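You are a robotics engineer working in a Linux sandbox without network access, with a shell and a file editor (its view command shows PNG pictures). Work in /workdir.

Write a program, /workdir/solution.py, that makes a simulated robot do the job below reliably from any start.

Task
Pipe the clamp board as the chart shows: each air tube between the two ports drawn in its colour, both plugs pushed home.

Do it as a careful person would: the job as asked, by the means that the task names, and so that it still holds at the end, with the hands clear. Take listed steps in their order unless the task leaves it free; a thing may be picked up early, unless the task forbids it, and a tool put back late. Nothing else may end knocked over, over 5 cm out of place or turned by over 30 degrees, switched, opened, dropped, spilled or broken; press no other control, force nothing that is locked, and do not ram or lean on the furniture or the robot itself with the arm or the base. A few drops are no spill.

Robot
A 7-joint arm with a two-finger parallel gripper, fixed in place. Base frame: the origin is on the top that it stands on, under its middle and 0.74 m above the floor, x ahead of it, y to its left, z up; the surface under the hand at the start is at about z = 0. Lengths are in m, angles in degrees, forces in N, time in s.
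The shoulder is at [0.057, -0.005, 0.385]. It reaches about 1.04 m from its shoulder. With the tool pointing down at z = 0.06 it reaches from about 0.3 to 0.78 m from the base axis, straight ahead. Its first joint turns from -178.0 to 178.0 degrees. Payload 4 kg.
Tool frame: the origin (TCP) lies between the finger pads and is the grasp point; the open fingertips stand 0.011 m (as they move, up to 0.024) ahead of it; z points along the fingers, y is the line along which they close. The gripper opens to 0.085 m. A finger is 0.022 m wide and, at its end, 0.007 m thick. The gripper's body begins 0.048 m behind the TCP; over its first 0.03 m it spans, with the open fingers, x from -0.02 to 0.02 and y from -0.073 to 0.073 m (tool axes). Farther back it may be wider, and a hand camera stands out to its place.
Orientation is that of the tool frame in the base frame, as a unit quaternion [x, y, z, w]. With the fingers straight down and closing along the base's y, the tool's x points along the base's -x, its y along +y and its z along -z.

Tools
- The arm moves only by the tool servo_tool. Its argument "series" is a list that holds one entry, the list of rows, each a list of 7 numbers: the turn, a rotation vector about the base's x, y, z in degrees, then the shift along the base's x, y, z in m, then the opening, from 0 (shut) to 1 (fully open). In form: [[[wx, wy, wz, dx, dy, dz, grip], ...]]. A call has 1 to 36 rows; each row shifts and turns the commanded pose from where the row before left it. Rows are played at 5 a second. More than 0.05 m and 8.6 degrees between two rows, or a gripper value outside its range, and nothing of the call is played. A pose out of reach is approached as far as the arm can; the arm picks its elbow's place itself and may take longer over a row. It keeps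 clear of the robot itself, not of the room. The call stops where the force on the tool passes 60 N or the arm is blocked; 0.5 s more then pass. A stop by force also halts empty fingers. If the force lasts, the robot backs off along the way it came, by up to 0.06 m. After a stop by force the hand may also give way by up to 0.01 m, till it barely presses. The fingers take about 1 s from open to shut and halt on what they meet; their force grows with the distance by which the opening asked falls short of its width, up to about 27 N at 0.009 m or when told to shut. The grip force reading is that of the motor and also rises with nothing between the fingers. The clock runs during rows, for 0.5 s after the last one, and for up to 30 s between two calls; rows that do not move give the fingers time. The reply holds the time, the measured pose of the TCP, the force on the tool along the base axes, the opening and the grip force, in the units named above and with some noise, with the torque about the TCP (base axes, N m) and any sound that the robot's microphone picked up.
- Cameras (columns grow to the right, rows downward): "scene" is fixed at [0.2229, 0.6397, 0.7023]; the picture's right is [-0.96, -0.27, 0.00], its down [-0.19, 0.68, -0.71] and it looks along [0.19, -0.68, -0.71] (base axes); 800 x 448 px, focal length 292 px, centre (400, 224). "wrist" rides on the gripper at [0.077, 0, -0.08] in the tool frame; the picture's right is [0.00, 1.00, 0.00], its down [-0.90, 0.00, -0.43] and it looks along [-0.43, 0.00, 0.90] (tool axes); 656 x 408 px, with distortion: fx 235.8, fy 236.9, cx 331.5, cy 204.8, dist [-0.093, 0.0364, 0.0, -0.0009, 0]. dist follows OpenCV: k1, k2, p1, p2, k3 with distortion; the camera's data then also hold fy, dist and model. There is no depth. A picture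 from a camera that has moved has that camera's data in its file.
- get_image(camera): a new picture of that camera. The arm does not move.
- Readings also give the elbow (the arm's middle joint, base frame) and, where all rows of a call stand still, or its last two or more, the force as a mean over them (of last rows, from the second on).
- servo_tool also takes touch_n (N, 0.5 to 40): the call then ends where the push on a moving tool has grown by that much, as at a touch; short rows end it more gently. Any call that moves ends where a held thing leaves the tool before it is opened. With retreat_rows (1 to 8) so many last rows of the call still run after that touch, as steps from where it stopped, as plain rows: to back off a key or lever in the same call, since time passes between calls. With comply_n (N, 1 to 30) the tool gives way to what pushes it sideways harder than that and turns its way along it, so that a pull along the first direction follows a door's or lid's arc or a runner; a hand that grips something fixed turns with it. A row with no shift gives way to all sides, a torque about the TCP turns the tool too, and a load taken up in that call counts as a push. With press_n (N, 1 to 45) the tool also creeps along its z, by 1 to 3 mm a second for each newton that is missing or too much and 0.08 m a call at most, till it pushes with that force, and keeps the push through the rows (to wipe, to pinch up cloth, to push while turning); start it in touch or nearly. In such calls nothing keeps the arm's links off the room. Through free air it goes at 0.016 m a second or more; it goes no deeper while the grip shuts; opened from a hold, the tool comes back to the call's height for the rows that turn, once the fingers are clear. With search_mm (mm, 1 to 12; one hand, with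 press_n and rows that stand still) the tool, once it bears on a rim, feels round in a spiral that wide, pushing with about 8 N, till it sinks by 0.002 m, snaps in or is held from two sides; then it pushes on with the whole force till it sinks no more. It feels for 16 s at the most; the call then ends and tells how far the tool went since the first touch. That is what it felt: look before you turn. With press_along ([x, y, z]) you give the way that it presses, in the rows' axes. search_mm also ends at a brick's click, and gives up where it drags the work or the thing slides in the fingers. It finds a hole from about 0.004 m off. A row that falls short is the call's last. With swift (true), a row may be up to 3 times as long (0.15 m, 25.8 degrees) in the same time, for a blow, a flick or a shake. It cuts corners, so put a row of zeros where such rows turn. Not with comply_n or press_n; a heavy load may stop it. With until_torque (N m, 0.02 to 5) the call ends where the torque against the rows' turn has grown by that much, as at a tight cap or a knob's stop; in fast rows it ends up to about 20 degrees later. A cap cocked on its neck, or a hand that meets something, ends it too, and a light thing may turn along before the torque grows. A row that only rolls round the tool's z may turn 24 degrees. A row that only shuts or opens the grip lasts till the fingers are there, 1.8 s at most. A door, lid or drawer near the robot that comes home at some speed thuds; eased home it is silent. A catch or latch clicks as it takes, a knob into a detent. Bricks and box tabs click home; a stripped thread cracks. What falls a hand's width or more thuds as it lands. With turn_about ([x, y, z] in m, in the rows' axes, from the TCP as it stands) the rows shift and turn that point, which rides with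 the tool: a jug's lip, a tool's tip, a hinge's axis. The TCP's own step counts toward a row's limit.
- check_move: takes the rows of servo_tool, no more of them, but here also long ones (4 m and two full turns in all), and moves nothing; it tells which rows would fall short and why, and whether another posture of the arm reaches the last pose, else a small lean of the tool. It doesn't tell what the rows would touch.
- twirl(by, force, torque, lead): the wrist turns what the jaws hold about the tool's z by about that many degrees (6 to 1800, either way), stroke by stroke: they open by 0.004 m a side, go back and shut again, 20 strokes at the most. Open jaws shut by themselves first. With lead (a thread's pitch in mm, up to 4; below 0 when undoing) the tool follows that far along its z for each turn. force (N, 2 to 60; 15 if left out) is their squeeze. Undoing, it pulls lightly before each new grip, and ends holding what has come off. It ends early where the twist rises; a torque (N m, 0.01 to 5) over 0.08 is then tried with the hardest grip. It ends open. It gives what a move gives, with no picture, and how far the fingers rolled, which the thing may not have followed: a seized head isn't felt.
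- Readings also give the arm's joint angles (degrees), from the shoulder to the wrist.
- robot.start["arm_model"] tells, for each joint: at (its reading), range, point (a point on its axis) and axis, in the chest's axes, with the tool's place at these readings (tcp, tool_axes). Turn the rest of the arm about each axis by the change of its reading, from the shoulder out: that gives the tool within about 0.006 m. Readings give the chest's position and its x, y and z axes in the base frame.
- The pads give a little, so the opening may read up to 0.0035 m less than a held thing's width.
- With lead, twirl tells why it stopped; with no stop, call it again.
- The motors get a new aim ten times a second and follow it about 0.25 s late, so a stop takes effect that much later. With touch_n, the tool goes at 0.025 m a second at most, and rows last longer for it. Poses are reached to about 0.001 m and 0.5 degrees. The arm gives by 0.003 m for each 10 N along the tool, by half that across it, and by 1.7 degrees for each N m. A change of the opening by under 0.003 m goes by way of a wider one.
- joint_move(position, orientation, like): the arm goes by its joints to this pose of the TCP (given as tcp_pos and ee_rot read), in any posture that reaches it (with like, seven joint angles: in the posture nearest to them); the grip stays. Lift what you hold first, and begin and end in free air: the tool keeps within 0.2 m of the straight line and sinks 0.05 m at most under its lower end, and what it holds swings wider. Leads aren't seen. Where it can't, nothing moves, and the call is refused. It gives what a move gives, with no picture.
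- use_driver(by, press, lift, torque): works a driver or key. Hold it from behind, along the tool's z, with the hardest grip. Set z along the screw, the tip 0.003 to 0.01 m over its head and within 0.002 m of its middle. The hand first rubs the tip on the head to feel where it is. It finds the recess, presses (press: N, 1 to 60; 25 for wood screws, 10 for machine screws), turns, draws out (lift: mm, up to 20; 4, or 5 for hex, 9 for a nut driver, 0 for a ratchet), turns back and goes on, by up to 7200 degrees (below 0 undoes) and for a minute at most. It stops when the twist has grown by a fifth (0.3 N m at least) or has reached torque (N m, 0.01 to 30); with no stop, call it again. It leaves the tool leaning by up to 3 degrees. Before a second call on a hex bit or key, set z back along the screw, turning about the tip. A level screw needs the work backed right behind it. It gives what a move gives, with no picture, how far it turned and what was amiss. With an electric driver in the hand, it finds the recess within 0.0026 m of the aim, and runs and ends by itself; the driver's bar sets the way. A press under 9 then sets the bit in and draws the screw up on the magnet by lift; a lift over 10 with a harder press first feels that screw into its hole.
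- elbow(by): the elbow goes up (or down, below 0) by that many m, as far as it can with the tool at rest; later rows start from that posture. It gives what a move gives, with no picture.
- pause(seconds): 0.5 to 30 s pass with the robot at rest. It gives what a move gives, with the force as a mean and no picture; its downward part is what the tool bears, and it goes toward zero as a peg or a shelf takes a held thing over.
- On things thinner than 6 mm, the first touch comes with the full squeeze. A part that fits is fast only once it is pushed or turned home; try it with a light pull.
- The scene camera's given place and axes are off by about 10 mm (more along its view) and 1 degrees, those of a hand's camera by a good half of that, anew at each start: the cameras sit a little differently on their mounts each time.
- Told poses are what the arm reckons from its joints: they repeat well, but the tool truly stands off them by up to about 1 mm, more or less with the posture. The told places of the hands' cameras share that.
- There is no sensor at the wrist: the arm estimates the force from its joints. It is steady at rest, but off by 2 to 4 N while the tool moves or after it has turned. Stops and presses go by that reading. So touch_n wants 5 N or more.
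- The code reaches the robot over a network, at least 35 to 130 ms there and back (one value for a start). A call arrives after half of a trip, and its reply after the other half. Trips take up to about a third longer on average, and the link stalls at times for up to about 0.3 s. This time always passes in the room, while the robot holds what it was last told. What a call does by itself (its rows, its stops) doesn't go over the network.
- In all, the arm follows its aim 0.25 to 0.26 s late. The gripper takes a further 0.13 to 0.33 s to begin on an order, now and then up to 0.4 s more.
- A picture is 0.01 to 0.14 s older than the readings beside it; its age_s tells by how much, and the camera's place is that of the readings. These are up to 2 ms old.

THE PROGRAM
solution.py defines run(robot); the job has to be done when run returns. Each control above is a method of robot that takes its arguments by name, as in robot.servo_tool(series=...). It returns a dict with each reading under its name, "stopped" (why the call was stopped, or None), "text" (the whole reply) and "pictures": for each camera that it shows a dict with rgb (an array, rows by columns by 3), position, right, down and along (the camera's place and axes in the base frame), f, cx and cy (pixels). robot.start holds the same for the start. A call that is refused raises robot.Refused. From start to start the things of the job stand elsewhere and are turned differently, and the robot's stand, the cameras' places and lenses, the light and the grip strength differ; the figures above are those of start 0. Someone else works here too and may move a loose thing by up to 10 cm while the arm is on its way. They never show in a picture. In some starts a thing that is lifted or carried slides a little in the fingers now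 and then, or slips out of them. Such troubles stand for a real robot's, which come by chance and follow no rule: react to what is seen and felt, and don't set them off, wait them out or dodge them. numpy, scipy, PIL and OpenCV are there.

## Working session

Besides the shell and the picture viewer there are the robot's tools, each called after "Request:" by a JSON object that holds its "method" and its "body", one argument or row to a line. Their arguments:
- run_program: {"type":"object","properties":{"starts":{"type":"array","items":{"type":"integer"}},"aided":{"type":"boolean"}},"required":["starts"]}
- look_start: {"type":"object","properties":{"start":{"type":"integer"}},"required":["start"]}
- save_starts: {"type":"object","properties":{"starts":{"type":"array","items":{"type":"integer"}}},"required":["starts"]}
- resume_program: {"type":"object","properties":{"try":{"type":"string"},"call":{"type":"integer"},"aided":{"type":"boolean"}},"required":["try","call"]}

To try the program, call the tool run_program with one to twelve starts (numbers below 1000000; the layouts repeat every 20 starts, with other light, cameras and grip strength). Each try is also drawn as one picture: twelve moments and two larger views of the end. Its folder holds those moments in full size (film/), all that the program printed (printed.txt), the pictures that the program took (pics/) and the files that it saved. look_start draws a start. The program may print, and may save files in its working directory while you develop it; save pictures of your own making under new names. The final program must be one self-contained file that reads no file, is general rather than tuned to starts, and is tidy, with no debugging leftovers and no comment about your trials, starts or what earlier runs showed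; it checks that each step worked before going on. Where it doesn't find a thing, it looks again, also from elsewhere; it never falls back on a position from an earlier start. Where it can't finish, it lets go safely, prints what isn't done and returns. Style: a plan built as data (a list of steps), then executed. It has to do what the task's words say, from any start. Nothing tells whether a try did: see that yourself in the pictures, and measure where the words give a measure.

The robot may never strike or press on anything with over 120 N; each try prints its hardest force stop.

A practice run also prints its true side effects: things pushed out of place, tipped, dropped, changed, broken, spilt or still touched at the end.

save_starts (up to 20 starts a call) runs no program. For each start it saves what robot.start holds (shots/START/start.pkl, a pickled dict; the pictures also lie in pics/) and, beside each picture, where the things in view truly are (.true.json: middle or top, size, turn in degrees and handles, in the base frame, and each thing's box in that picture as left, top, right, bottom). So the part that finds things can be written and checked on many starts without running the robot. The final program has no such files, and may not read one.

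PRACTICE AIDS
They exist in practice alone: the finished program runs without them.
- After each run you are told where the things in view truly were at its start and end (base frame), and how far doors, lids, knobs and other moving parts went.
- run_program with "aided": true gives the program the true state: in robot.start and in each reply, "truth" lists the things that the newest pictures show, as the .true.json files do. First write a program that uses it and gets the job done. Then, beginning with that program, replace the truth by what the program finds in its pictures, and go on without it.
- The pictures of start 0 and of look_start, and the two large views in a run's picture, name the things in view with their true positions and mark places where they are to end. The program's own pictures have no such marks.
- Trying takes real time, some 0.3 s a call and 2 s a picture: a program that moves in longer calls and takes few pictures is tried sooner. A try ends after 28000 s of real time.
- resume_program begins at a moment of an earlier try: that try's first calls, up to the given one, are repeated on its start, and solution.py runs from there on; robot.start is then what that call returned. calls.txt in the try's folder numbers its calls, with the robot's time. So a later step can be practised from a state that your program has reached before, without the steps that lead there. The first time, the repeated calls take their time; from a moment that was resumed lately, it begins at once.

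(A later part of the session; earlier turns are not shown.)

Request:
{"method": "run_program", "body": {
  "starts": [410,411,412,413,414,415,416,417,418,419]
}}

```text
start 410: the program ran to its end; ended at 959 s after 636 calls; force stops 0; side effects: none; picture: runs/060_start410/film.png
truly, at the start (base frame, m): green air tube middle [0.691, 0.454, 0.004]; green tube plug middle [0.878, 0.46, 0.005], turned -84.0 degrees; green tube plug middle [0.504, 0.456, 0.005], turned 86.0 degrees; red air tube middle [0.178, 0.344, 0.004]; red tube plug middle [0.362, 0.31, 0.005], turned -97.0 degrees; red tube plug middle [-0.005, 0.385, 0.005], turned 72.0 degrees; orange air tube middle [0.637, 0.393, 0.004]; orange tube plug middle [0.824, 0.389, 0.005], turned -87.0 degrees; orange tube plug middle [0.451, 0.406, 0.005], turned 83.0 degrees; yellow air tube middle [0.303, 0.247, 0.004]; yellow tube plug middle [0.49, 0.258, 0.005], turned -82.0 degrees; yellow tube plug middle [0.116, 0.243, 0.005], turned 87.0 degrees; blue air tube middle [0.713, 0.308, 0.004]; blue tube plug middle [0.899, 0.331, 0.005], turned -80.0 degrees; blue tube plug middle [0.527, 0.292, 0.005], turned 93.0 degrees
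truly, at the end (base frame, m): green air tube middle [0.56, 0.338, 0.049]; green tube plug middle [0.59, 0.238, 0.05], turned 179.0 degrees; green tube plug middle [0.53, 0.238, 0.05], turned -180.0 degrees; red air tube middle [0.589, 0.327, 0.046]; red tube plug middle [0.69, 0.238, 0.05], turned -180.0 degrees; red tube plug middle [0.49, 0.238, 0.05], turned -180.0 degrees; orange air tube middle [0.335, 0.333, 0.047]; orange tube plug middle [0.41, 0.238, 0.05], turned 180.0 degrees; orange tube plug middle [0.26, 0.238, 0.05], turned -180.0 degrees; yellow air tube middle [0.68, 0.336, 0.041]; yellow tube plug middle [0.73, 0.238, 0.05], turned 0.0 degrees; yellow tube plug middle [0.63, 0.238, 0.05], turned 1.0 degrees; blue air tube middle [0.395, 0.336, 0.043]; blue tube plug middle [0.45, 0.238, 0.05], turned -180.0 degrees; blue tube plug middle [0.34, 0.238, 0.05], turned -180.0 degrees
All tubes are plugged in as the chart shows.

start 411: the program ran to its end; ended at 881 s after 601 calls; force stops 0; side effects: none; picture: runs/060_start411/film.png
truly, at the start (base frame, m): green air tube middle [0.645, 0.426, 0.004]; green tube plug middle [0.832, 0.429, 0.005], turned -85.0 degrees; green tube plug middle [0.458, 0.431, 0.005], turned 85.0 degrees; red air tube middle [0.184, 0.312, 0.004]; red tube plug middle [0.361, 0.252, 0.005], turned -105.0 degrees; red tube plug middle [0.01, 0.379, 0.005], turned 63.0 degrees; orange air tube middle [0.698, 0.299, 0.004]; orange tube plug middle [0.516, 0.343, 0.005], turned 73.0 degrees; yellow air tube middle [0.298, 0.245, 0.004]; yellow tube plug middle [0.114, 0.281, 0.005], turned 75.0 degrees; blue air tube middle [0.695, 0.256, 0.004]; blue tube plug middle [0.879, 0.223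, 0.005], turned -97.0 degrees; blue tube plug middle [0.513, 0.297, 0.005], turned 75.0 degrees
truly, at the end (base frame, m): green air tube middle [0.561, 0.337, 0.045]; green tube plug middle [0.59, 0.238, 0.05], turned -1.0 degrees; green tube plug middle [0.53, 0.238, 0.05], turned -1.0 degrees; red air tube middle [0.59, 0.326, 0.042]; red tube plug middle [0.69, 0.238, 0.05], turned -179.0 degrees; red tube plug middle [0.49, 0.238, 0.05], turned 180.0 degrees; orange air tube middle [0.335, 0.333, 0.047]; orange tube plug middle [0.41, 0.238, 0.05], turned -180.0 degrees; orange tube plug middle [0.26, 0.238, 0.05], turned -180.0 degrees; yellow air tube middle [0.68, 0.335, 0.039]; yellow tube plug middle [0.73, 0.238, 0.05], turned 0.0 degrees; yellow tube plug middle [0.63, 0.238, 0.05], turned 0.0 degrees; blue air tube middle [0.395, 0.336, 0.042]; blue tube plug middle [0.45, 0.238, 0.05], turned -180.0 degrees; blue tube plug middle [0.34, 0.238, 0.05], turned 180.0 degrees
All tubes are plugged in as the chart shows.

start 412: the program ran to its end; ended at 919 s after 627 calls; force stops 0; side effects: none; picture: runs/060_start412/film.png
truly, at the start (base frame, m): green air tube middle [0.597, 0.445, 0.004]; green tube plug middle [0.784, 0.457, 0.005], turned -82.0 degrees; green tube plug middle [0.41, 0.44, 0.005], turned 88.0 degrees; red air tube middle [0.169, 0.286, 0.004]; red tube plug middle [0.353, 0.319, 0.005], turned -77.0 degrees; red tube plug middle [-0.017, 0.262, 0.005], turned 92.0 degrees; orange air tube middle [0.629, 0.254, 0.004]; orange tube plug middle [0.815, 0.271, 0.005], turned -79.0 degrees; orange tube plug middle [0.442, 0.241, 0.005], turned 91.0 degrees; yellow air tube middle [0.329,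 0.342, 0.004]; yellow tube plug middle [0.515, 0.361, 0.005], turned -80.0 degrees; yellow tube plug middle [0.142, 0.331, 0.005], turned 90.0 degrees; blue air tube middle [0.743, 0.329, 0.004]; blue tube plug middle [0.926, 0.35, 0.005], turned 100.0 degrees; blue tube plug middle [0.559, 0.352, 0.005], turned -67.0 degrees
truly, at the end (base frame, m): green air tube middle [0.559, 0.338, 0.047]; green tube plug middle [0.59, 0.238, 0.05], turned 179.0 degrees; green tube plug middle [0.53, 0.238, 0.05], turned -180.0 degrees; red air tube middle [0.59, 0.326, 0.044]; red tube plug middle [0.69, 0.238, 0.05], turned 19.0 degrees; red tube plug middle [0.49, 0.238, 0.05], turned -3.0 degrees; orange air tube middle [0.335, 0.333, 0.043]; orange tube plug middle [0.41, 0.238, 0.05], turned -179.0 degrees; orange tube plug middle [0.26, 0.238, 0.05], turned 179.0 degrees; yellow air tube middle [0.679, 0.336, 0.04]; yellow tube plug middle [0.73, 0.238, 0.05], turned 172.0 degrees; yellow tube plug middle [0.63, 0.238, 0.05], turned 0.0 degrees; blue air tube middle [0.395, 0.336, 0.039]; blue tube plug middle [0.45, 0.238, 0.05], turned -125.0 degrees; blue tube plug middle [0.34, 0.238, 0.05], turned 175.0 degrees
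Plugging the green tube into port 6: a move stopped: stopped in row 9: the held thing left the tool; the commanded pose is now the measured one.
All tubes are plugged in as the chart shows.

start 413: the program ran to its end; ended at 885 s after 592 calls; force stops 0; side effects: none; picture: runs/060_start413/film.png
truly, at the start (base frame, m): green air tube middle [0.647, 0.429, 0.004]; green tube plug middle [0.834, 0.421, 0.005], turned -89.0 degrees; green tube plug middle [0.461, 0.445, 0.005], turned 81.0 degrees; red air tube middle [0.183, 0.344, 0.004]; red tube plug middle [0.362, 0.397, 0.005], turned -71.0 degrees; red tube plug middle [0.001, 0.3, 0.005], turned 98.0 degrees; orange air tube middle [0.707, 0.247, 0.004]; orange tube plug middle [0.894, 0.235, 0.005], turned -89.0 degrees; orange tube plug middle [0.521, 0.266, 0.005], turned 80.0 degrees; yellow air tube middle [0.305, 0.317, 0.004]; yellow tube plug middle [0.485, 0.367, 0.005], turned -70.0 degrees; yellow tube plug middle [0.123, 0.275, 0.005], turned 99.0 degrees; blue air tube middle [0.65, 0.332, 0.004]; blue tube plug middle [0.837, 0.336, 0.005], turned -86.0 degrees; blue tube plug middle [0.463, 0.337, 0.005], turned 87.0 degrees
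truly, at the end (base frame, m): green air tube middle [0.558, 0.338, 0.045]; green tube plug middle [0.59, 0.238, 0.05], turned -7.0 degrees; green tube plug middle [0.53, 0.238, 0.05], turned -175.0 degrees; red air tube middle [0.589, 0.326, 0.042]; red tube plug middle [0.69, 0.238, 0.05], turned 180.0 degrees; red tube plug middle [0.49, 0.238, 0.05], turned -180.0 degrees; orange air tube middle [0.335, 0.333, 0.045]; orange tube plug middle [0.41, 0.238, 0.05], turned -179.0 degrees; orange tube plug middle [0.26, 0.238, 0.05], turned -180.0 degrees; yellow air tube middle [0.68, 0.335, 0.039]; yellow tube plug middle [0.73, 0.238, 0.05], turned 174.0 degrees; yellow tube plug middle [0.63, 0.238, 0.05], turned -3.0 degrees; blue air tube middle [0.395, 0.336, 0.041]; blue tube plug middle [0.45, 0.238, 0.05], turned -83.0 degrees; blue tube plug middle [0.34, 0.238, 0.05], turned -178.0 degrees
All tubes are plugged in as the chart shows.

start 414: the program ran to its end; ended at 1061 s after 673 calls; force stops 0; side effects: none; picture: runs/060_start414/film.png
truly, at the start (base frame, m): green air tube middle [0.629, 0.415, 0.004]; green tube plug middle [0.815, 0.392, 0.005], turned -93.0 degrees; green tube plug middle [0.445, 0.445, 0.005], turned 77.0 degrees; red air tube middle [0.252, 0.414, 0.004]; red tube plug middle [0.436, 0.383, 0.005], turned -97.0 degrees; red tube plug middle [0.069, 0.454, 0.005], turned 72.0 degrees; orange air tube middle [0.692, 0.301, 0.004]; orange tube plug middle [0.872, 0.252, 0.005], turned -101.0 degrees; orange tube plug middle [0.514, 0.358, 0.005], turned 69.0 degrees; yellow air tube middle [0.281, 0.229, 0.004]; yellow tube plug middle [0.468, 0.234, 0.005], turned -84.0 degrees; yellow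 tube plug middle [0.094, 0.232, 0.005], turned 85.0 degrees; blue air tube middle [0.729, 0.251, 0.004]; blue tube plug middle [0.91, 0.203, 0.005], turned -102.0 degrees; blue tube plug middle [0.551, 0.306, 0.005], turned 71.0 degrees
truly, at the end (base frame, m): green air tube middle [0.558, 0.338, 0.045]; green tube plug middle [0.59, 0.238, 0.05], turned -180.0 degrees; green tube plug middle [0.53, 0.238, 0.05], turned -179.0 degrees; red air tube middle [0.59, 0.326, 0.043]; red tube plug middle [0.69, 0.238, 0.05], turned 1.0 degrees; red tube plug middle [0.49, 0.238, 0.05], turned 177.0 degrees; orange air tube middle [0.335, 0.333, 0.043]; orange tube plug middle [0.41, 0.238, 0.05], turned -175.0 degrees; orange tube plug middle [0.26, 0.238, 0.05], turned 179.0 degrees; yellow air tube middle [0.679, 0.335, 0.04]; yellow tube plug middle [0.73, 0.238, 0.05], turned 0.0 degrees; yellow tube plug middle [0.63, 0.238, 0.05], turned 1.0 degrees; blue air tube middle [0.395, 0.336, 0.041]; blue tube plug middle [0.45, 0.238, 0.05], turned -180.0 degrees; blue tube plug middle [0.34, 0.238, 0.05], turned 180.0 degrees
All tubes are plugged in as the chart shows.

start 415: the program ran to its end; ended at 1065 s after 707 calls; force stops 0; side effects: none; picture: runs/060_start415/film.png
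truly, at the start (base frame, m): green air tube middle [0.787, 0.335, 0.004]; green tube plug middle [0.968, 0.29, 0.005], turned 43.0 degrees; green tube plug middle [0.611, 0.397, 0.005], turned -80.0 degrees; red air tube middle [0.166, 0.385, 0.004]; red tube plug middle [0.348, 0.428, 0.005], turned -66.0 degrees; red tube plug middle [-0.018, 0.352, 0.005], turned 95.0 degrees; orange air tube middle [0.619, 0.328, 0.006]; orange tube plug middle [0.794, 0.39, 0.006], turned 132.0 degrees; orange tube plug middle [0.436, 0.298, 0.005], turned -84.0 degrees; yellow air tube middle [0.253, 0.376, 0.004]; yellow tube plug middle [0.437, 0.409, 0.005], turned -64.0 degrees; yellow tube plug middle [0.069, 0.34, 0.005], turned 101.0 degrees; blue air tube middle [0.719, 0.204, 0.004]; blue tube plug middle [0.866, 0.09, 0.005], turned -134.0 degrees; blue tube plug middle [0.553, 0.286, 0.005], turned 72.0 degrees
truly, at the end (base frame, m): green air tube middle [0.56, 0.338, 0.047]; green tube plug middle [0.59, 0.238, 0.05], turned 180.0 degrees; green tube plug middle [0.53, 0.238, 0.05], turned -179.0 degrees; red air tube middle [0.59, 0.327, 0.045]; red tube plug middle [0.69, 0.238, 0.05], turned -179.0 degrees; red tube plug middle [0.49, 0.238, 0.05], turned 180.0 degrees; orange air tube middle [0.335, 0.333, 0.044]; orange tube plug middle [0.41, 0.238, 0.05], turned -180.0 degrees; orange tube plug middle [0.26, 0.238, 0.05], turned 179.0 degrees; yellow air tube middle [0.68, 0.336, 0.041]; yellow tube plug middle [0.73, 0.238, 0.05], turned 39.0 degrees; yellow tube plug middle [0.63, 0.238, 0.05], turned -2.0 degrees; blue air tube middle [0.396, 0.335, 0.042]; blue tube plug middle [0.45, 0.238, 0.05], turned 179.0 degrees; blue tube plug middle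 [0.34, 0.238, 0.05], turned -178.0 degrees
All tubes are plugged in as the chart shows.

start 416: the program ran to its end; ended at 947 s after 618 calls; force stops 0; side effects: none; picture: runs/060_start416/film.png
truly, at the start (base frame, m): green air tube middle [0.685, 0.439, 0.004]; green tube plug middle [0.5, 0.463, 0.005], turned 79.0 degrees; red air tube middle [0.251, 0.396, 0.004]; red tube plug middle [0.437, 0.372, 0.005], turned -94.0 degrees; red tube plug middle [0.067, 0.428, 0.005], turned 74.0 degrees; orange air tube middle [0.777, 0.326, 0.004]; orange tube plug middle [0.962, 0.301, 0.005], turned -93.0 degrees; orange tube plug middle [0.593, 0.359, 0.005], turned 76.0 degrees; yellow air tube middle [0.172, 0.232, 0.004]; yellow tube plug middle [0.359, 0.226, 0.005], turned -87.0 degrees; yellow tube plug middle [-0.014, 0.246, 0.005], turned 82.0 degrees; blue air tube middle [0.68, 0.221, 0.004]; blue tube plug middle [0.862, 0.178, 0.005], turned -100.0 degrees; blue tube plug middle [0.5, 0.271, 0.005], turned 72.0 degrees
truly, at the end (base frame, m): green air tube middle [0.559, 0.338, 0.047]; green tube plug middle [0.59, 0.238, 0.05], turned -180.0 degrees; green tube plug middle [0.53, 0.238, 0.05], turned 180.0 degrees; red air tube middle [0.59, 0.326, 0.045]; red tube plug middle [0.69, 0.238, 0.05], turned -22.0 degrees; red tube plug middle [0.49, 0.238, 0.05], turned 180.0 degrees; orange air tube middle [0.335, 0.333, 0.043]; orange tube plug middle [0.41, 0.238, 0.05], turned -179.0 degrees; orange tube plug middle [0.26, 0.238, 0.05], turned 180.0 degrees; yellow air tube middle [0.679, 0.336, 0.042]; yellow tube plug middle [0.73, 0.238, 0.05], turned 180.0 degrees; yellow tube plug middle [0.63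, 0.238, 0.05], turned -179.0 degrees; blue air tube middle [0.395, 0.336, 0.04]; blue tube plug middle [0.45, 0.238, 0.05], turned -177.0 degrees; blue tube plug middle [0.34, 0.238, 0.05], turned 179.0 degrees
All tubes are plugged in as the chart shows.

start 417: the program ran to its end; ended at 1128 s after 734 calls; force stops 0; side effects: none; picture: runs/060_start417/film.png
truly, at the start (base frame, m): green air tube middle [0.796, 0.334, 0.006]; green tube plug middle [0.973, 0.283, 0.005], turned 68.0 degrees; green tube plug middle [0.641, 0.432, 0.005], turned 137.0 degrees; red air tube middle [0.357, 0.271, 0.004]; red tube plug middle [0.544, 0.264, 0.005], turned -89.0 degrees; red tube plug middle [0.171, 0.286, 0.005], turned 80.0 degrees; orange air tube middle [0.752, 0.351, 0.004]; orange tube plug middle [0.938, 0.351, 0.005], turned -92.0 degrees; orange tube plug middle [0.565, 0.356, 0.005], turned 75.0 degrees; yellow air tube middle [0.301, 0.205, 0.007]; yellow tube plug middle [0.479, 0.247, 0.005], turned 96.0 degrees; yellow tube plug middle [0.15, 0.109, 0.026], turned -43.0 degrees; blue air tube middle [0.707, 0.28, 0.004]; blue tube plug middle [0.89, 0.24, 0.005], turned -99.0 degrees; blue tube plug middle [0.526, 0.327, 0.005], turned 73.0 degrees
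truly, at the end (base frame, m): green air tube middle [0.558, 0.338, 0.047]; green tube plug middle [0.59, 0.238, 0.05], turned 180.0 degrees; green tube plug middle [0.53, 0.238, 0.05], turned -180.0 degrees; red air tube middle [0.59, 0.326, 0.044]; red tube plug middle [0.69, 0.238, 0.05], turned 6.0 degrees; red tube plug middle [0.49, 0.238, 0.05], turned -3.0 degrees; orange air tube middle [0.335, 0.333, 0.045]; orange tube plug middle [0.41, 0.238, 0.05], turned 5.0 degrees; orange tube plug middle [0.26, 0.238, 0.05], turned 1.0 degrees; yellow air tube middle [0.681, 0.335, 0.037]; yellow tube plug middle [0.73, 0.238, 0.05], turned -180.0 degrees; yellow tube plug middle [0.63, 0.238, 0.05], turned -179.0 degrees; blue air tube middle [0.394, 0.336, 0.041]; blue tube plug middle [0.45, 0.238, 0.05], turned -179.0 degrees; blue tube plug middle [0.34, 0.238, 0.05], turned -179.0 degrees
All tubes are plugged in as the chart shows.

start 418: the program ran to its end; ended at 810 s after 552 calls; force stops 0; side effects: none; picture: runs/060_start418/film.png
truly, at the start (base frame, m): green air tube middle [0.713, 0.449, 0.004]; green tube plug middle [0.9, 0.458, 0.005], turned -83.0 degrees; green tube plug middle [0.526, 0.449, 0.005], turned 87.0 degrees; red air tube middle [0.176, 0.34, 0.004]; red tube plug middle [0.362, 0.318, 0.005], turned -78.0 degrees; red tube plug middle [-0.007, 0.376, 0.005], turned -25.0 degrees; orange air tube middle [0.649, 0.263, 0.004]; orange tube plug middle [0.836, 0.261, 0.005], turned -86.0 degrees; orange tube plug middle [0.462, 0.274, 0.005], turned 83.0 degrees; yellow air tube middle [0.284, 0.358, 0.006]; yellow tube plug middle [0.461, 0.414, 0.005], turned 105.0 degrees; yellow tube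 plug middle [0.119, 0.272, 0.005], turned -55.0 degrees; blue air tube middle [0.644, 0.362, 0.004]; blue tube plug middle [0.829, 0.392, 0.005], turned -78.0 degrees; blue tube plug middle [0.458, 0.34, 0.005], turned 95.0 degrees
truly, at the end (base frame, m): green air tube middle [0.558, 0.338, 0.045]; green tube plug middle [0.59, 0.238, 0.05], turned -178.0 degrees; green tube plug middle [0.53, 0.238, 0.05], turned -178.0 degrees; red air tube middle [0.59, 0.326, 0.043]; red tube plug middle [0.69, 0.238, 0.05], turned -176.0 degrees; red tube plug middle [0.49, 0.238, 0.05], turned 177.0 degrees; orange air tube middle [0.335, 0.333, 0.043]; orange tube plug middle [0.41, 0.238, 0.05], turned -180.0 degrees; orange tube plug middle [0.26, 0.238, 0.05], turned 179.0 degrees; yellow air tube middle [0.68, 0.336, 0.039]; yellow tube plug middle [0.73, 0.238, 0.05], turned 1.0 degrees; yellow tube plug middle [0.63, 0.238, 0.05], turned -1.0 degrees; blue air tube middle [0.395, 0.336, 0.04]; blue tube plug middle [0.45, 0.238, 0.05], turned -170.0 degrees; blue tube plug middle [0.34, 0.238, 0.05], turned 179.0 degrees
All tubes are plugged in as the chart shows.

start 419: the program ran to its end; ended at 870 s after 594 calls; force stops 0; side effects: none; picture: runs/060_start419/film.png
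truly, at the start (base frame, m): green air tube middle [0.69, 0.442, 0.004]; green tube plug middle [0.877, 0.456, 0.005], turned -82.0 degrees; green tube plug middle [0.503, 0.437, 0.005], turned 88.0 degrees; red air tube middle [0.363, 0.308, 0.006]; red tube plug middle [0.536, 0.24, 0.005], turned 55.0 degrees; red tube plug middle [0.209, 0.41, 0.005], turned 140.0 degrees; orange air tube middle [0.716, 0.381, 0.004]; orange tube plug middle [0.902, 0.397, 0.005], turned -81.0 degrees; orange tube plug middle [0.529, 0.373, 0.005], turned 89.0 degrees; yellow air tube middle [0.204, 0.344, 0.004]; yellow tube plug middle [0.39, 0.334, 0.005], turned 7.0 degrees; yellow tube plug middle [0.018, 0.365, 0.005], turned 76.0 degrees; blue air tube middle [0.742, 0.275, 0.004]; blue tube plug middle [0.924, 0.236, 0.005], turned -99.0 degrees; blue tube plug middle [0.561, 0.323, 0.005], turned 73.0 degrees
truly, at the end (base frame, m): green air tube middle [0.558, 0.338, 0.045]; green tube plug middle [0.59, 0.238, 0.05], turned -180.0 degrees; green tube plug middle [0.53, 0.238, 0.05], turned -180.0 degrees; red air tube middle [0.59, 0.326, 0.044]; red tube plug middle [0.69, 0.238, 0.05], turned -47.0 degrees; red tube plug middle [0.49, 0.238, 0.05], turned -3.0 degrees; orange air tube middle [0.335, 0.333, 0.045]; orange tube plug middle [0.41, 0.238, 0.05], turned -180.0 degrees; orange tube plug middle [0.26, 0.238, 0.05], turned -179.0 degrees; yellow air tube middle [0.679, 0.336, 0.04]; yellow tube plug middle [0.73, 0.238, 0.05], turned 1.0 degrees; yellow tube plug middle [0.63, 0.238, 0.05], turned 0.0 degrees; blue air tube middle [0.395, 0.335, 0.041]; blue tube plug middle [0.45, 0.238, 0.05], turned 126.0 degrees; blue tube plug middle [0.34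, 0.238, 0.05], turned -2.0 degrees
All tubes are plugged in as the chart shows.
```

Request:
{"method": "run_program", "body": {
  "starts": [500,501,502,503,504,505,506,507,508,509]
}}

```text
start 500: the program ran to its end; ended at 901 s after 595 calls; force stops 0; side effects: none; picture: runs/061_start500/film.png
truly, at the start (base frame, m): green air tube middle [0.719, 0.417, 0.004]; green tube plug middle [0.906, 0.407, 0.005], turned -38.0 degrees; green tube plug middle [0.533, 0.435, 0.005], turned 62.0 degrees; red air tube middle [0.177, 0.395, 0.004]; red tube plug middle [0.358, 0.443, 0.005], turned -72.0 degrees; red tube plug middle [-0.005, 0.355, 0.005], turned 97.0 degrees; orange air tube middle [0.777, 0.335, 0.006]; orange tube plug middle [0.949, 0.27, 0.005], turned 76.0 degrees; orange tube plug middle [0.628, 0.443, 0.006], turned 166.0 degrees; yellow air tube middle [0.306, 0.276, 0.004]; yellow tube plug middle [0.492, 0.253, 0.005], turned -92.0 degrees; yellow tube plug middle [0.122, 0.306, 0.005], turned 77.0 degrees; blue air tube middle [0.636, 0.348, 0.004]; blue tube plug middle [0.819, 0.385, 0.005], turned -66.0 degrees; blue tube plug middle [0.451, 0.318, 0.005], turned 87.0 degrees
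truly, at the end (base frame, m): green air tube middle [0.558, 0.338, 0.046]; green tube plug middle [0.59, 0.238, 0.05], turned 180.0 degrees; green tube plug middle [0.53, 0.238, 0.05], turned 179.0 degrees; red air tube middle [0.59, 0.326, 0.044]; red tube plug middle [0.69, 0.238, 0.05], turned 18.0 degrees; red tube plug middle [0.49, 0.238, 0.05], turned -4.0 degrees; orange air tube middle [0.335, 0.333, 0.047]; orange tube plug middle [0.41, 0.238, 0.05], turned -180.0 degrees; orange tube plug middle [0.26, 0.238, 0.05], turned -180.0 degrees; yellow air tube middle [0.68, 0.336, 0.041]; yellow tube plug middle [0.73, 0.238, 0.05], turned 1.0 degrees; yellow tube plug middle [0.63, 0.238, 0.05], turned 1.0 degrees; blue air tube middle [0.395, 0.336, 0.043]; blue tube plug middle [0.45, 0.238, 0.05], turned 180.0 degrees; blue tube plug middle [0.34, 0.238, 0.05], turned 179.0 degrees
All tubes are plugged in as the chart shows.

start 501: the program ran to its end; ended at 965 s after 629 calls; force stops 0; side effects: none; picture: runs/061_start501/film.png
truly, at the start (base frame, m): green air tube middle [0.75, 0.393, 0.004]; green tube plug middle [0.937, 0.403, 0.005], turned -83.0 degrees; green tube plug middle [0.563, 0.392, 0.005], turned 87.0 degrees; red air tube middle [0.179, 0.367, 0.004]; red tube plug middle [0.358, 0.423, 0.005], turned -69.0 degrees; red tube plug middle [-0.002, 0.319, 0.005], turned 99.0 degrees; orange air tube middle [0.648, 0.367, 0.004]; orange tube plug middle [0.834, 0.346, 0.005], turned -92.0 degrees; orange tube plug middle [0.463, 0.396, 0.005], turned 77.0 degrees; yellow air tube middle [0.266, 0.283, 0.004]; yellow tube plug middle [0.452, 0.308, 0.005], turned -78.0 degrees; yellow tube plug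 middle [0.08, 0.267, 0.005], turned 91.0 degrees; blue air tube middle [0.67, 0.277, 0.004]; blue tube plug middle [0.857, 0.289, 0.005], turned -83.0 degrees; blue tube plug middle [0.483, 0.274, 0.005], turned 89.0 degrees
truly, at the end (base frame, m): green air tube middle [0.558, 0.338, 0.046]; green tube plug middle [0.59, 0.238, 0.05], turned -180.0 degrees; green tube plug middle [0.53, 0.238, 0.05], turned 180.0 degrees; red air tube middle [0.59, 0.327, 0.044]; red tube plug middle [0.69, 0.238, 0.05], turned -179.0 degrees; red tube plug middle [0.49, 0.238, 0.05], turned 179.0 degrees; orange air tube middle [0.335, 0.333, 0.046]; orange tube plug middle [0.41, 0.238, 0.05], turned -180.0 degrees; orange tube plug middle [0.26, 0.238, 0.05], turned -180.0 degrees; yellow air tube middle [0.68, 0.336, 0.041]; yellow tube plug middle [0.73, 0.238, 0.05], turned 0.0 degrees; yellow tube plug middle [0.63, 0.238, 0.05], turned 0.0 degrees; blue air tube middle [0.395, 0.336, 0.043]; blue tube plug middle [0.45, 0.238, 0.05], turned -180.0 degrees; blue tube plug middle [0.34, 0.238, 0.05], turned 179.0 degrees
All tubes are plugged in as the chart shows.

start 502: the program ran to its end; ended at 972 s after 642 calls; force stops 0; side effects: none; picture: runs/061_start502/film.png
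truly, at the start (base frame, m): green air tube middle [0.603, 0.409, 0.004]; green tube plug middle [0.789, 0.389, 0.005], turned -92.0 degrees; green tube plug middle [0.418, 0.437, 0.005], turned 78.0 degrees; red air tube middle [0.302, 0.347, 0.004]; red tube plug middle [0.481, 0.4, 0.005], turned -71.0 degrees; red tube plug middle [0.12, 0.302, 0.005], turned 98.0 degrees; orange air tube middle [0.625, 0.265, 0.004]; orange tube plug middle [0.812, 0.256, 0.005], turned -75.0 degrees; orange tube plug middle [0.439, 0.283, 0.005], turned 61.0 degrees; yellow air tube middle [0.18, 0.25, 0.004]; yellow tube plug middle [0.367, 0.257, 0.005], turned -83.0 degrees; yellow tube plug middle [-0.007, 0.252, 0.005], turned 86.0 degrees; blue air tube middle [0.735, 0.219, 0.006]; blue tube plug middle [0.906, 0.146, 0.005], turned 59.0 degrees; blue tube plug middle [0.58, 0.321, 0.005], turned 141.0 degrees
truly, at the end (base frame, m): green air tube middle [0.558, 0.338, 0.045]; green tube plug middle [0.59, 0.238, 0.05], turned -180.0 degrees; green tube plug middle [0.53, 0.238, 0.05], turned -179.0 degrees; red air tube middle [0.59, 0.326, 0.043]; red tube plug middle [0.69, 0.238, 0.05], turned -170.0 degrees; red tube plug middle [0.49, 0.238, 0.05], turned 179.0 degrees; orange air tube middle [0.335, 0.333, 0.044]; orange tube plug middle [0.41, 0.238, 0.05], turned 180.0 degrees; orange tube plug middle [0.26, 0.238, 0.05], turned 179.0 degrees; yellow air tube middle [0.68, 0.335, 0.039]; yellow tube plug middle [0.73, 0.238, 0.05], turned 2.0 degrees; yellow tube plug middle [0.63, 0.238, 0.05], turned -1.0 degrees; blue air tube middle [0.395, 0.336, 0.042]; blue tube plug middle [0.45, 0.238, 0.05], turned -180.0 degrees; blue tube plug middle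 [0.34, 0.238, 0.05], turned -179.0 degrees
All tubes are plugged in as the chart shows.

start 503: the program ran to its end; ended at 933 s after 602 calls; force stops 0; side effects: none; picture: runs/061_start503/film.png
truly, at the start (base frame, m): green air tube middle [0.629, 0.317, 0.004]; green tube plug middle [0.815, 0.335, 0.005], turned -81.0 degrees; green tube plug middle [0.442, 0.306, 0.005], turned 89.0 degrees; red air tube middle [0.166, 0.344, 0.004]; red tube plug middle [0.352, 0.365, 0.005], turned -80.0 degrees; red tube plug middle [-0.02, 0.33, 0.005], turned 88.0 degrees; orange air tube middle [0.648, 0.364, 0.004]; orange tube plug middle [0.835, 0.375, 0.005], turned -82.0 degrees; orange tube plug middle [0.461, 0.362, 0.005], turned 87.0 degrees; yellow air tube middle [0.352, 0.389, 0.004]; yellow tube plug middle [0.538, 0.406, 0.005], turned -80.0 degrees; yellow tube plug middle [0.165, 0.38, 0.005], turned 89.0 degrees; blue air tube middle [0.739, 0.209, 0.004]; blue tube plug middle [0.924, 0.176, 0.005], turned -97.0 degrees; blue tube plug middle [0.557, 0.25, 0.005], turned 75.0 degrees
truly, at the end (base frame, m): green air tube middle [0.558, 0.338, 0.044]; green tube plug middle [0.59, 0.238, 0.05], turned -177.0 degrees; green tube plug middle [0.53, 0.238, 0.05], turned -180.0 degrees; red air tube middle [0.59, 0.326, 0.041]; red tube plug middle [0.69, 0.238, 0.05], turned -51.0 degrees; red tube plug middle [0.49, 0.238, 0.05], turned 178.0 degrees; orange air tube middle [0.334, 0.333, 0.047]; orange tube plug middle [0.41, 0.238, 0.05], turned -180.0 degrees; orange tube plug middle [0.26, 0.238, 0.05], turned -180.0 degrees; yellow air tube middle [0.68, 0.335, 0.037]; yellow tube plug middle [0.73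, 0.238, 0.05], turned 113.0 degrees; yellow tube plug middle [0.63, 0.238, 0.05], turned -1.0 degrees; blue air tube middle [0.395, 0.336, 0.041]; blue tube plug middle [0.45, 0.238, 0.05], turned -177.0 degrees; blue tube plug middle [0.34, 0.238, 0.05], turned 178.0 degrees
All tubes are plugged in as the chart shows.

start 504: the program ran to its end; ended at 971 s after 616 calls; force stops 0; side effects: none; picture: runs/061_start504/film.png
truly, at the start (base frame, m): green air tube middle [0.723, 0.426, 0.004]; green tube plug middle [0.91, 0.426, 0.005], turned -86.0 degrees; green tube plug middle [0.536, 0.434, 0.005], turned 84.0 degrees; red air tube middle [0.217, 0.437, 0.004]; red tube plug middle [0.404, 0.449, 0.005], turned -83.0 degrees; red tube plug middle [0.03, 0.434, 0.005], turned 85.0 degrees; orange air tube middle [0.73, 0.281, 0.004]; orange tube plug middle [0.906, 0.346, 0.005], turned -59.0 degrees; orange tube plug middle [0.552, 0.222, 0.005], turned 104.0 degrees; yellow air tube middle [0.266, 0.256, 0.004]; yellow tube plug middle [0.453, 0.241, 0.005], turned -90.0 degrees; yellow tube plug middle [0.081, 0.28, 0.005], turned 79.0 degrees; blue air tube middle [0.735, 0.233, 0.006]; blue tube plug middle [0.911, 0.179, 0.005], turned -99.0 degrees; blue tube plug middle [0.585, 0.337, 0.005], turned 49.0 degrees
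truly, at the end (base frame, m): green air tube middle [0.558, 0.338, 0.046]; green tube plug middle [0.59, 0.238, 0.05], turned 180.0 degrees; green tube plug middle [0.53, 0.238, 0.05], turned -180.0 degrees; red air tube middle [0.59, 0.326, 0.044]; red tube plug middle [0.69, 0.238, 0.05], turned -178.0 degrees; red tube plug middle [0.49, 0.238, 0.05], turned 179.0 degrees; orange air tube middle [0.335, 0.333, 0.048]; orange tube plug middle [0.41, 0.238, 0.05], turned 180.0 degrees; orange tube plug middle [0.26, 0.238, 0.05], turned -180.0 degrees; yellow air tube middle [0.68, 0.336, 0.041]; yellow tube plug middle [0.73, 0.238, 0.05], turned 8.0 degrees; yellow tube plug middle [0.63, 0.238, 0.05], turned -3.0 degrees; blue air tube middle [0.395, 0.335, 0.04]; blue tube plug middle [0.45, 0.238, 0.05], turned 1.0 degrees; blue tube plug middle [0.34, 0.238, 0.05], turned -1.0 degrees
All tubes are plugged in as the chart shows.

start 505: the program ran to its end; ended at 977 s after 673 calls; force stops 0; side effects: none; picture: runs/061_start505/film.png
truly, at the start (base frame, m): green air tube middle [0.743, 0.415, 0.004]; green tube plug middle [0.928, 0.394, 0.005], turned -93.0 degrees; green tube plug middle [0.558, 0.445, 0.005], turned 77.0 degrees; red air tube middle [0.141, 0.328, 0.004]; red tube plug middle [0.325, 0.295, 0.005], turned -97.0 degrees; red tube plug middle [-0.041, 0.369, 0.005], turned 72.0 degrees; orange air tube middle [0.627, 0.256, 0.004]; orange tube plug middle [0.814, 0.264, 0.005], turned -83.0 degrees; orange tube plug middle [0.44, 0.256, 0.005], turned 86.0 degrees; yellow air tube middle [0.296, 0.366, 0.004]; yellow tube plug middle [0.482, 0.388, 0.005], turned -79.0 degrees; yellow tube plug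 middle [0.11, 0.351, 0.005], turned 91.0 degrees; blue air tube middle [0.625, 0.299, 0.004]; blue tube plug middle [0.812, 0.291, 0.005], turned -90.0 degrees; blue tube plug middle [0.439, 0.316, 0.005], turned 83.0 degrees
truly, at the end (base frame, m): green air tube middle [0.559, 0.338, 0.046]; green tube plug middle [0.59, 0.238, 0.05], turned 179.0 degrees; green tube plug middle [0.53, 0.238, 0.05], turned -180.0 degrees; red air tube middle [0.589, 0.326, 0.044]; red tube plug middle [0.69, 0.238, 0.05], turned 2.0 degrees; red tube plug middle [0.49, 0.238, 0.05], turned -1.0 degrees; orange air tube middle [0.335, 0.333, 0.046]; orange tube plug middle [0.41, 0.238, 0.05], turned 179.0 degrees; orange tube plug middle [0.26, 0.238, 0.05], turned 180.0 degrees; yellow air tube middle [0.68, 0.336, 0.04]; yellow tube plug middle [0.73, 0.238, 0.05], turned 75.0 degrees; yellow tube plug middle [0.63, 0.238, 0.05], turned -1.0 degrees; blue air tube middle [0.395, 0.335, 0.041]; blue tube plug middle [0.45, 0.238, 0.05], turned 5.0 degrees; blue tube plug middle [0.34, 0.238, 0.05], turned -2.0 degrees
Plugging the red tube into port 5: a move stopped: stopped in row 9: the held thing left the tool; the commanded pose is now the measured one.
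Plugging the red tube into port 5: the fingers are empty.
All tubes are plugged in as the chart shows.

start 506: the program ran to its end; ended at 887 s after 603 calls; force stops 0; side effects: none; picture: runs/061_start506/film.png
truly, at the start (base frame, m): green air tube middle [0.696, 0.445, 0.004]; green tube plug middle [0.882, 0.461, 0.005], turned -81.0 degrees; green tube plug middle [0.509, 0.436, 0.005], turned 89.0 degrees; red air tube middle [0.26, 0.435, 0.004]; red tube plug middle [0.447, 0.434, 0.005], turned -87.0 degrees; red tube plug middle [0.073, 0.444, 0.005], turned 82.0 degrees; orange air tube middle [0.778, 0.328, 0.004]; orange tube plug middle [0.595, 0.367, 0.005], turned 74.0 degrees; yellow air tube middle [0.296, 0.307, 0.004]; yellow tube plug middle [0.47, 0.376, 0.005], turned -64.0 degrees; yellow tube plug middle [0.119, 0.245, 0.005], turned 105.0 degrees; blue air tube middle [0.637, 0.248, 0.004]; blue tube plug middle [0.453, 0.28, 0.005], turned 79.0 degrees
truly, at the end (base frame, m): green air tube middle [0.558, 0.338, 0.047]; green tube plug middle [0.59, 0.238, 0.05], turned 180.0 degrees; green tube plug middle [0.53, 0.238, 0.05], turned -179.0 degrees; red air tube middle [0.589, 0.327, 0.045]; red tube plug middle [0.69, 0.238, 0.05], turned -179.0 degrees; red tube plug middle [0.49, 0.238, 0.05], turned 180.0 degrees; orange air tube middle [0.335, 0.333, 0.046]; orange tube plug middle [0.41, 0.238, 0.05], turned 85.0 degrees; orange tube plug middle [0.26, 0.238, 0.05], turned 3.0 degrees; yellow air tube middle [0.68, 0.335, 0.038]; yellow tube plug middle [0.73, 0.238, 0.05], turned 1.0 degrees; yellow tube plug middle [0.63, 0.238, 0.05], turned -1.0 degrees; blue air tube middle [0.395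, 0.336, 0.043]; blue tube plug middle [0.45, 0.238, 0.05], turned 180.0 degrees; blue tube plug middle [0.34, 0.238, 0.05], turned -179.0 degrees
All tubes are plugged in as the chart shows.

start 507: the program ran to its end; ended at 877 s after 590 calls; force stops 0; side effects: none; picture: runs/061_start507/film.png
truly, at the start (base frame, m): green air tube middle [0.747, 0.422, 0.004]; green tube plug middle [0.932, 0.396, 0.005], turned -94.0 degrees; green tube plug middle [0.563, 0.456, 0.005], turned 76.0 degrees; red air tube middle [0.157, 0.372, 0.004]; red tube plug middle [0.344, 0.357, 0.005], turned -91.0 degrees; red tube plug middle [-0.028, 0.395, 0.005], turned 77.0 degrees; orange air tube middle [0.703, 0.277, 0.004]; orange tube plug middle [0.89, 0.281, 0.005], turned -84.0 degrees; orange tube plug middle [0.516, 0.28, 0.005], turned 85.0 degrees; yellow air tube middle [0.248, 0.316, 0.004]; yellow tube plug middle [0.43, 0.36, 0.005], turned -72.0 degrees; yellow tube plug middle [0.064, 0.281, 0.005], turned 97.0 degrees; blue air tube middle [0.626, 0.351, 0.004]; blue tube plug middle [0.808, 0.395, 0.005], turned -73.0 degrees; blue tube plug middle [0.442, 0.316, 0.005], turned 99.0 degrees
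truly, at the end (base frame, m): green air tube middle [0.559, 0.338, 0.046]; green tube plug middle [0.59, 0.238, 0.05], turned 179.0 degrees; green tube plug middle [0.53, 0.238, 0.05], turned -180.0 degrees; red air tube middle [0.59, 0.326, 0.042]; red tube plug middle [0.69, 0.238, 0.05], turned -98.0 degrees; red tube plug middle [0.49, 0.238, 0.05], turned 175.0 degrees; orange air tube middle [0.335, 0.333, 0.047]; orange tube plug middle [0.41, 0.238, 0.05], turned -180.0 degrees; orange tube plug middle [0.26, 0.238, 0.05], turned 180.0 degrees; yellow air tube middle [0.68, 0.335, 0.039]; yellow tube plug middle [0.73, 0.238, 0.05], turned 0.0 degrees; yellow tube plug middle [0.63, 0.238, 0.05], turned -1.0 degrees; blue air tube middle [0.395, 0.336, 0.044]; blue tube plug middle [0.45, 0.238, 0.05], turned 180.0 degrees; blue tube plug middle [0.34, 0.238, 0.05], turned -179.0 degrees
All tubes are plugged in as the chart shows.

start 508: the program ran to its end; ended at 1031 s after 683 calls; force stops 0; side effects: none; picture: runs/061_start508/film.png
truly, at the start (base frame, m): green air tube middle [0.721, 0.443, 0.004]; green tube plug middle [0.908, 0.454, 0.005], turned -83.0 degrees; green tube plug middle [0.534, 0.441, 0.005], turned 87.0 degrees; red air tube middle [0.215, 0.428, 0.004]; red tube plug middle [0.401, 0.417, 0.005], turned -90.0 degrees; red tube plug middle [0.028, 0.446, 0.005], turned 79.0 degrees; orange air tube middle [0.766, 0.367, 0.004]; orange tube plug middle [0.58, 0.393, 0.005], turned 78.0 degrees; yellow air tube middle [0.347, 0.297, 0.004]; yellow tube plug middle [0.529, 0.34, 0.005], turned -72.0 degrees; yellow tube plug middle [0.163, 0.263, 0.005], turned 97.0 degrees; blue air tube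 middle [0.779, 0.264, 0.004]; blue tube plug middle [0.965, 0.241, 0.005], turned -94.0 degrees; blue tube plug middle [0.595, 0.294, 0.005], turned 79.0 degrees
truly, at the end (base frame, m): green air tube middle [0.559, 0.338, 0.049]; green tube plug middle [0.59, 0.238, 0.05], turned 180.0 degrees; green tube plug middle [0.53, 0.238, 0.05], turned -179.0 degrees; red air tube middle [0.589, 0.327, 0.047]; red tube plug middle [0.69, 0.238, 0.05], turned -179.0 degrees; red tube plug middle [0.49, 0.238, 0.05], turned 180.0 degrees; orange air tube middle [0.335, 0.333, 0.046]; orange tube plug middle [0.41, 0.238, 0.05], turned 180.0 degrees; orange tube plug middle [0.26, 0.238, 0.05], turned 180.0 degrees; yellow air tube middle [0.68, 0.336, 0.042]; yellow tube plug middle [0.73, 0.238, 0.05], turned 1.0 degrees; yellow tube plug middle [0.63, 0.238, 0.05], turned 0.0 degrees; blue air tube middle [0.395, 0.336, 0.042]; blue tube plug middle [0.45, 0.238, 0.05], turned -180.0 degrees; blue tube plug middle [0.34, 0.238, 0.05], turned 179.0 degrees
All tubes are plugged in as the chart shows.

start 509: the program ran to its end; ended at 899 s after 596 calls; force stops 0; side effects: none; picture: runs/061_start509/film.png
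truly, at the start (base frame, m): green air tube middle [0.61, 0.326, 0.006]; green tube plug middle [0.776, 0.407, 0.005], turned -59.0 degrees; green tube plug middle [0.43, 0.282, 0.005], turned 100.0 degrees; red air tube middle [0.325, 0.413, 0.004]; red tube plug middle [0.511, 0.427, 0.005], turned -82.0 degrees; red tube plug middle [0.138, 0.406, 0.005], turned 86.0 degrees; orange air tube middle [0.634, 0.437, 0.004]; orange tube plug middle [0.821, 0.443, 0.005], turned -83.0 degrees; orange tube plug middle [0.447, 0.439, 0.005], turned 86.0 degrees; yellow air tube middle [0.22, 0.339, 0.004]; yellow tube plug middle [0.407, 0.344, 0.005], turned -84.0 degrees; yellow tube plug middle [0.033, 0.342, 0.005], turned 85.0 degrees; blue air tube middle [0.678, 0.33, 0.004]; blue tube plug middle [0.862, 0.297, 0.005], turned -105.0 degrees; blue tube plug middle [0.492, 0.353, 0.005], turned 82.0 degrees
truly, at the end (base frame, m): green air tube middle [0.558, 0.338, 0.044]; green tube plug middle [0.59, 0.238, 0.05], turned -180.0 degrees; green tube plug middle [0.53, 0.238, 0.05], turned -180.0 degrees; red air tube middle [0.589, 0.326, 0.042]; red tube plug middle [0.69, 0.238, 0.05], turned 12.0 degrees; red tube plug middle [0.49, 0.238, 0.05], turned -1.0 degrees; orange air tube middle [0.335, 0.333, 0.046]; orange tube plug middle [0.41, 0.238, 0.05], turned -180.0 degrees; orange tube plug middle [0.26, 0.238, 0.05], turned -180.0 degrees; yellow air tube middle [0.679, 0.335, 0.038]; yellow tube plug middle [0.73, 0.238, 0.05], turned 1.0 degrees; yellow tube plug middle [0.63, 0.238, 0.05], turned 0.0 degrees; blue air tube middle [0.395, 0.336, 0.044]; blue tube plug middle [0.45, 0.238, 0.05], turned 180.0 degrees; blue tube plug middle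 [0.34, 0.238, 0.05], turned -180.0 degrees
All tubes are plugged in as the chart shows.
```

```bash
cd /workdir && cmp solution.py final_v3.py && echo same && python3 -m py_compile solution.py && echo compiles && wc -l solution.py && grep -nE "truth|open\(|LOG|DEV|imwrite|pickle" solution.py | head
```

```text
same
compiles
1226 solution.py
```

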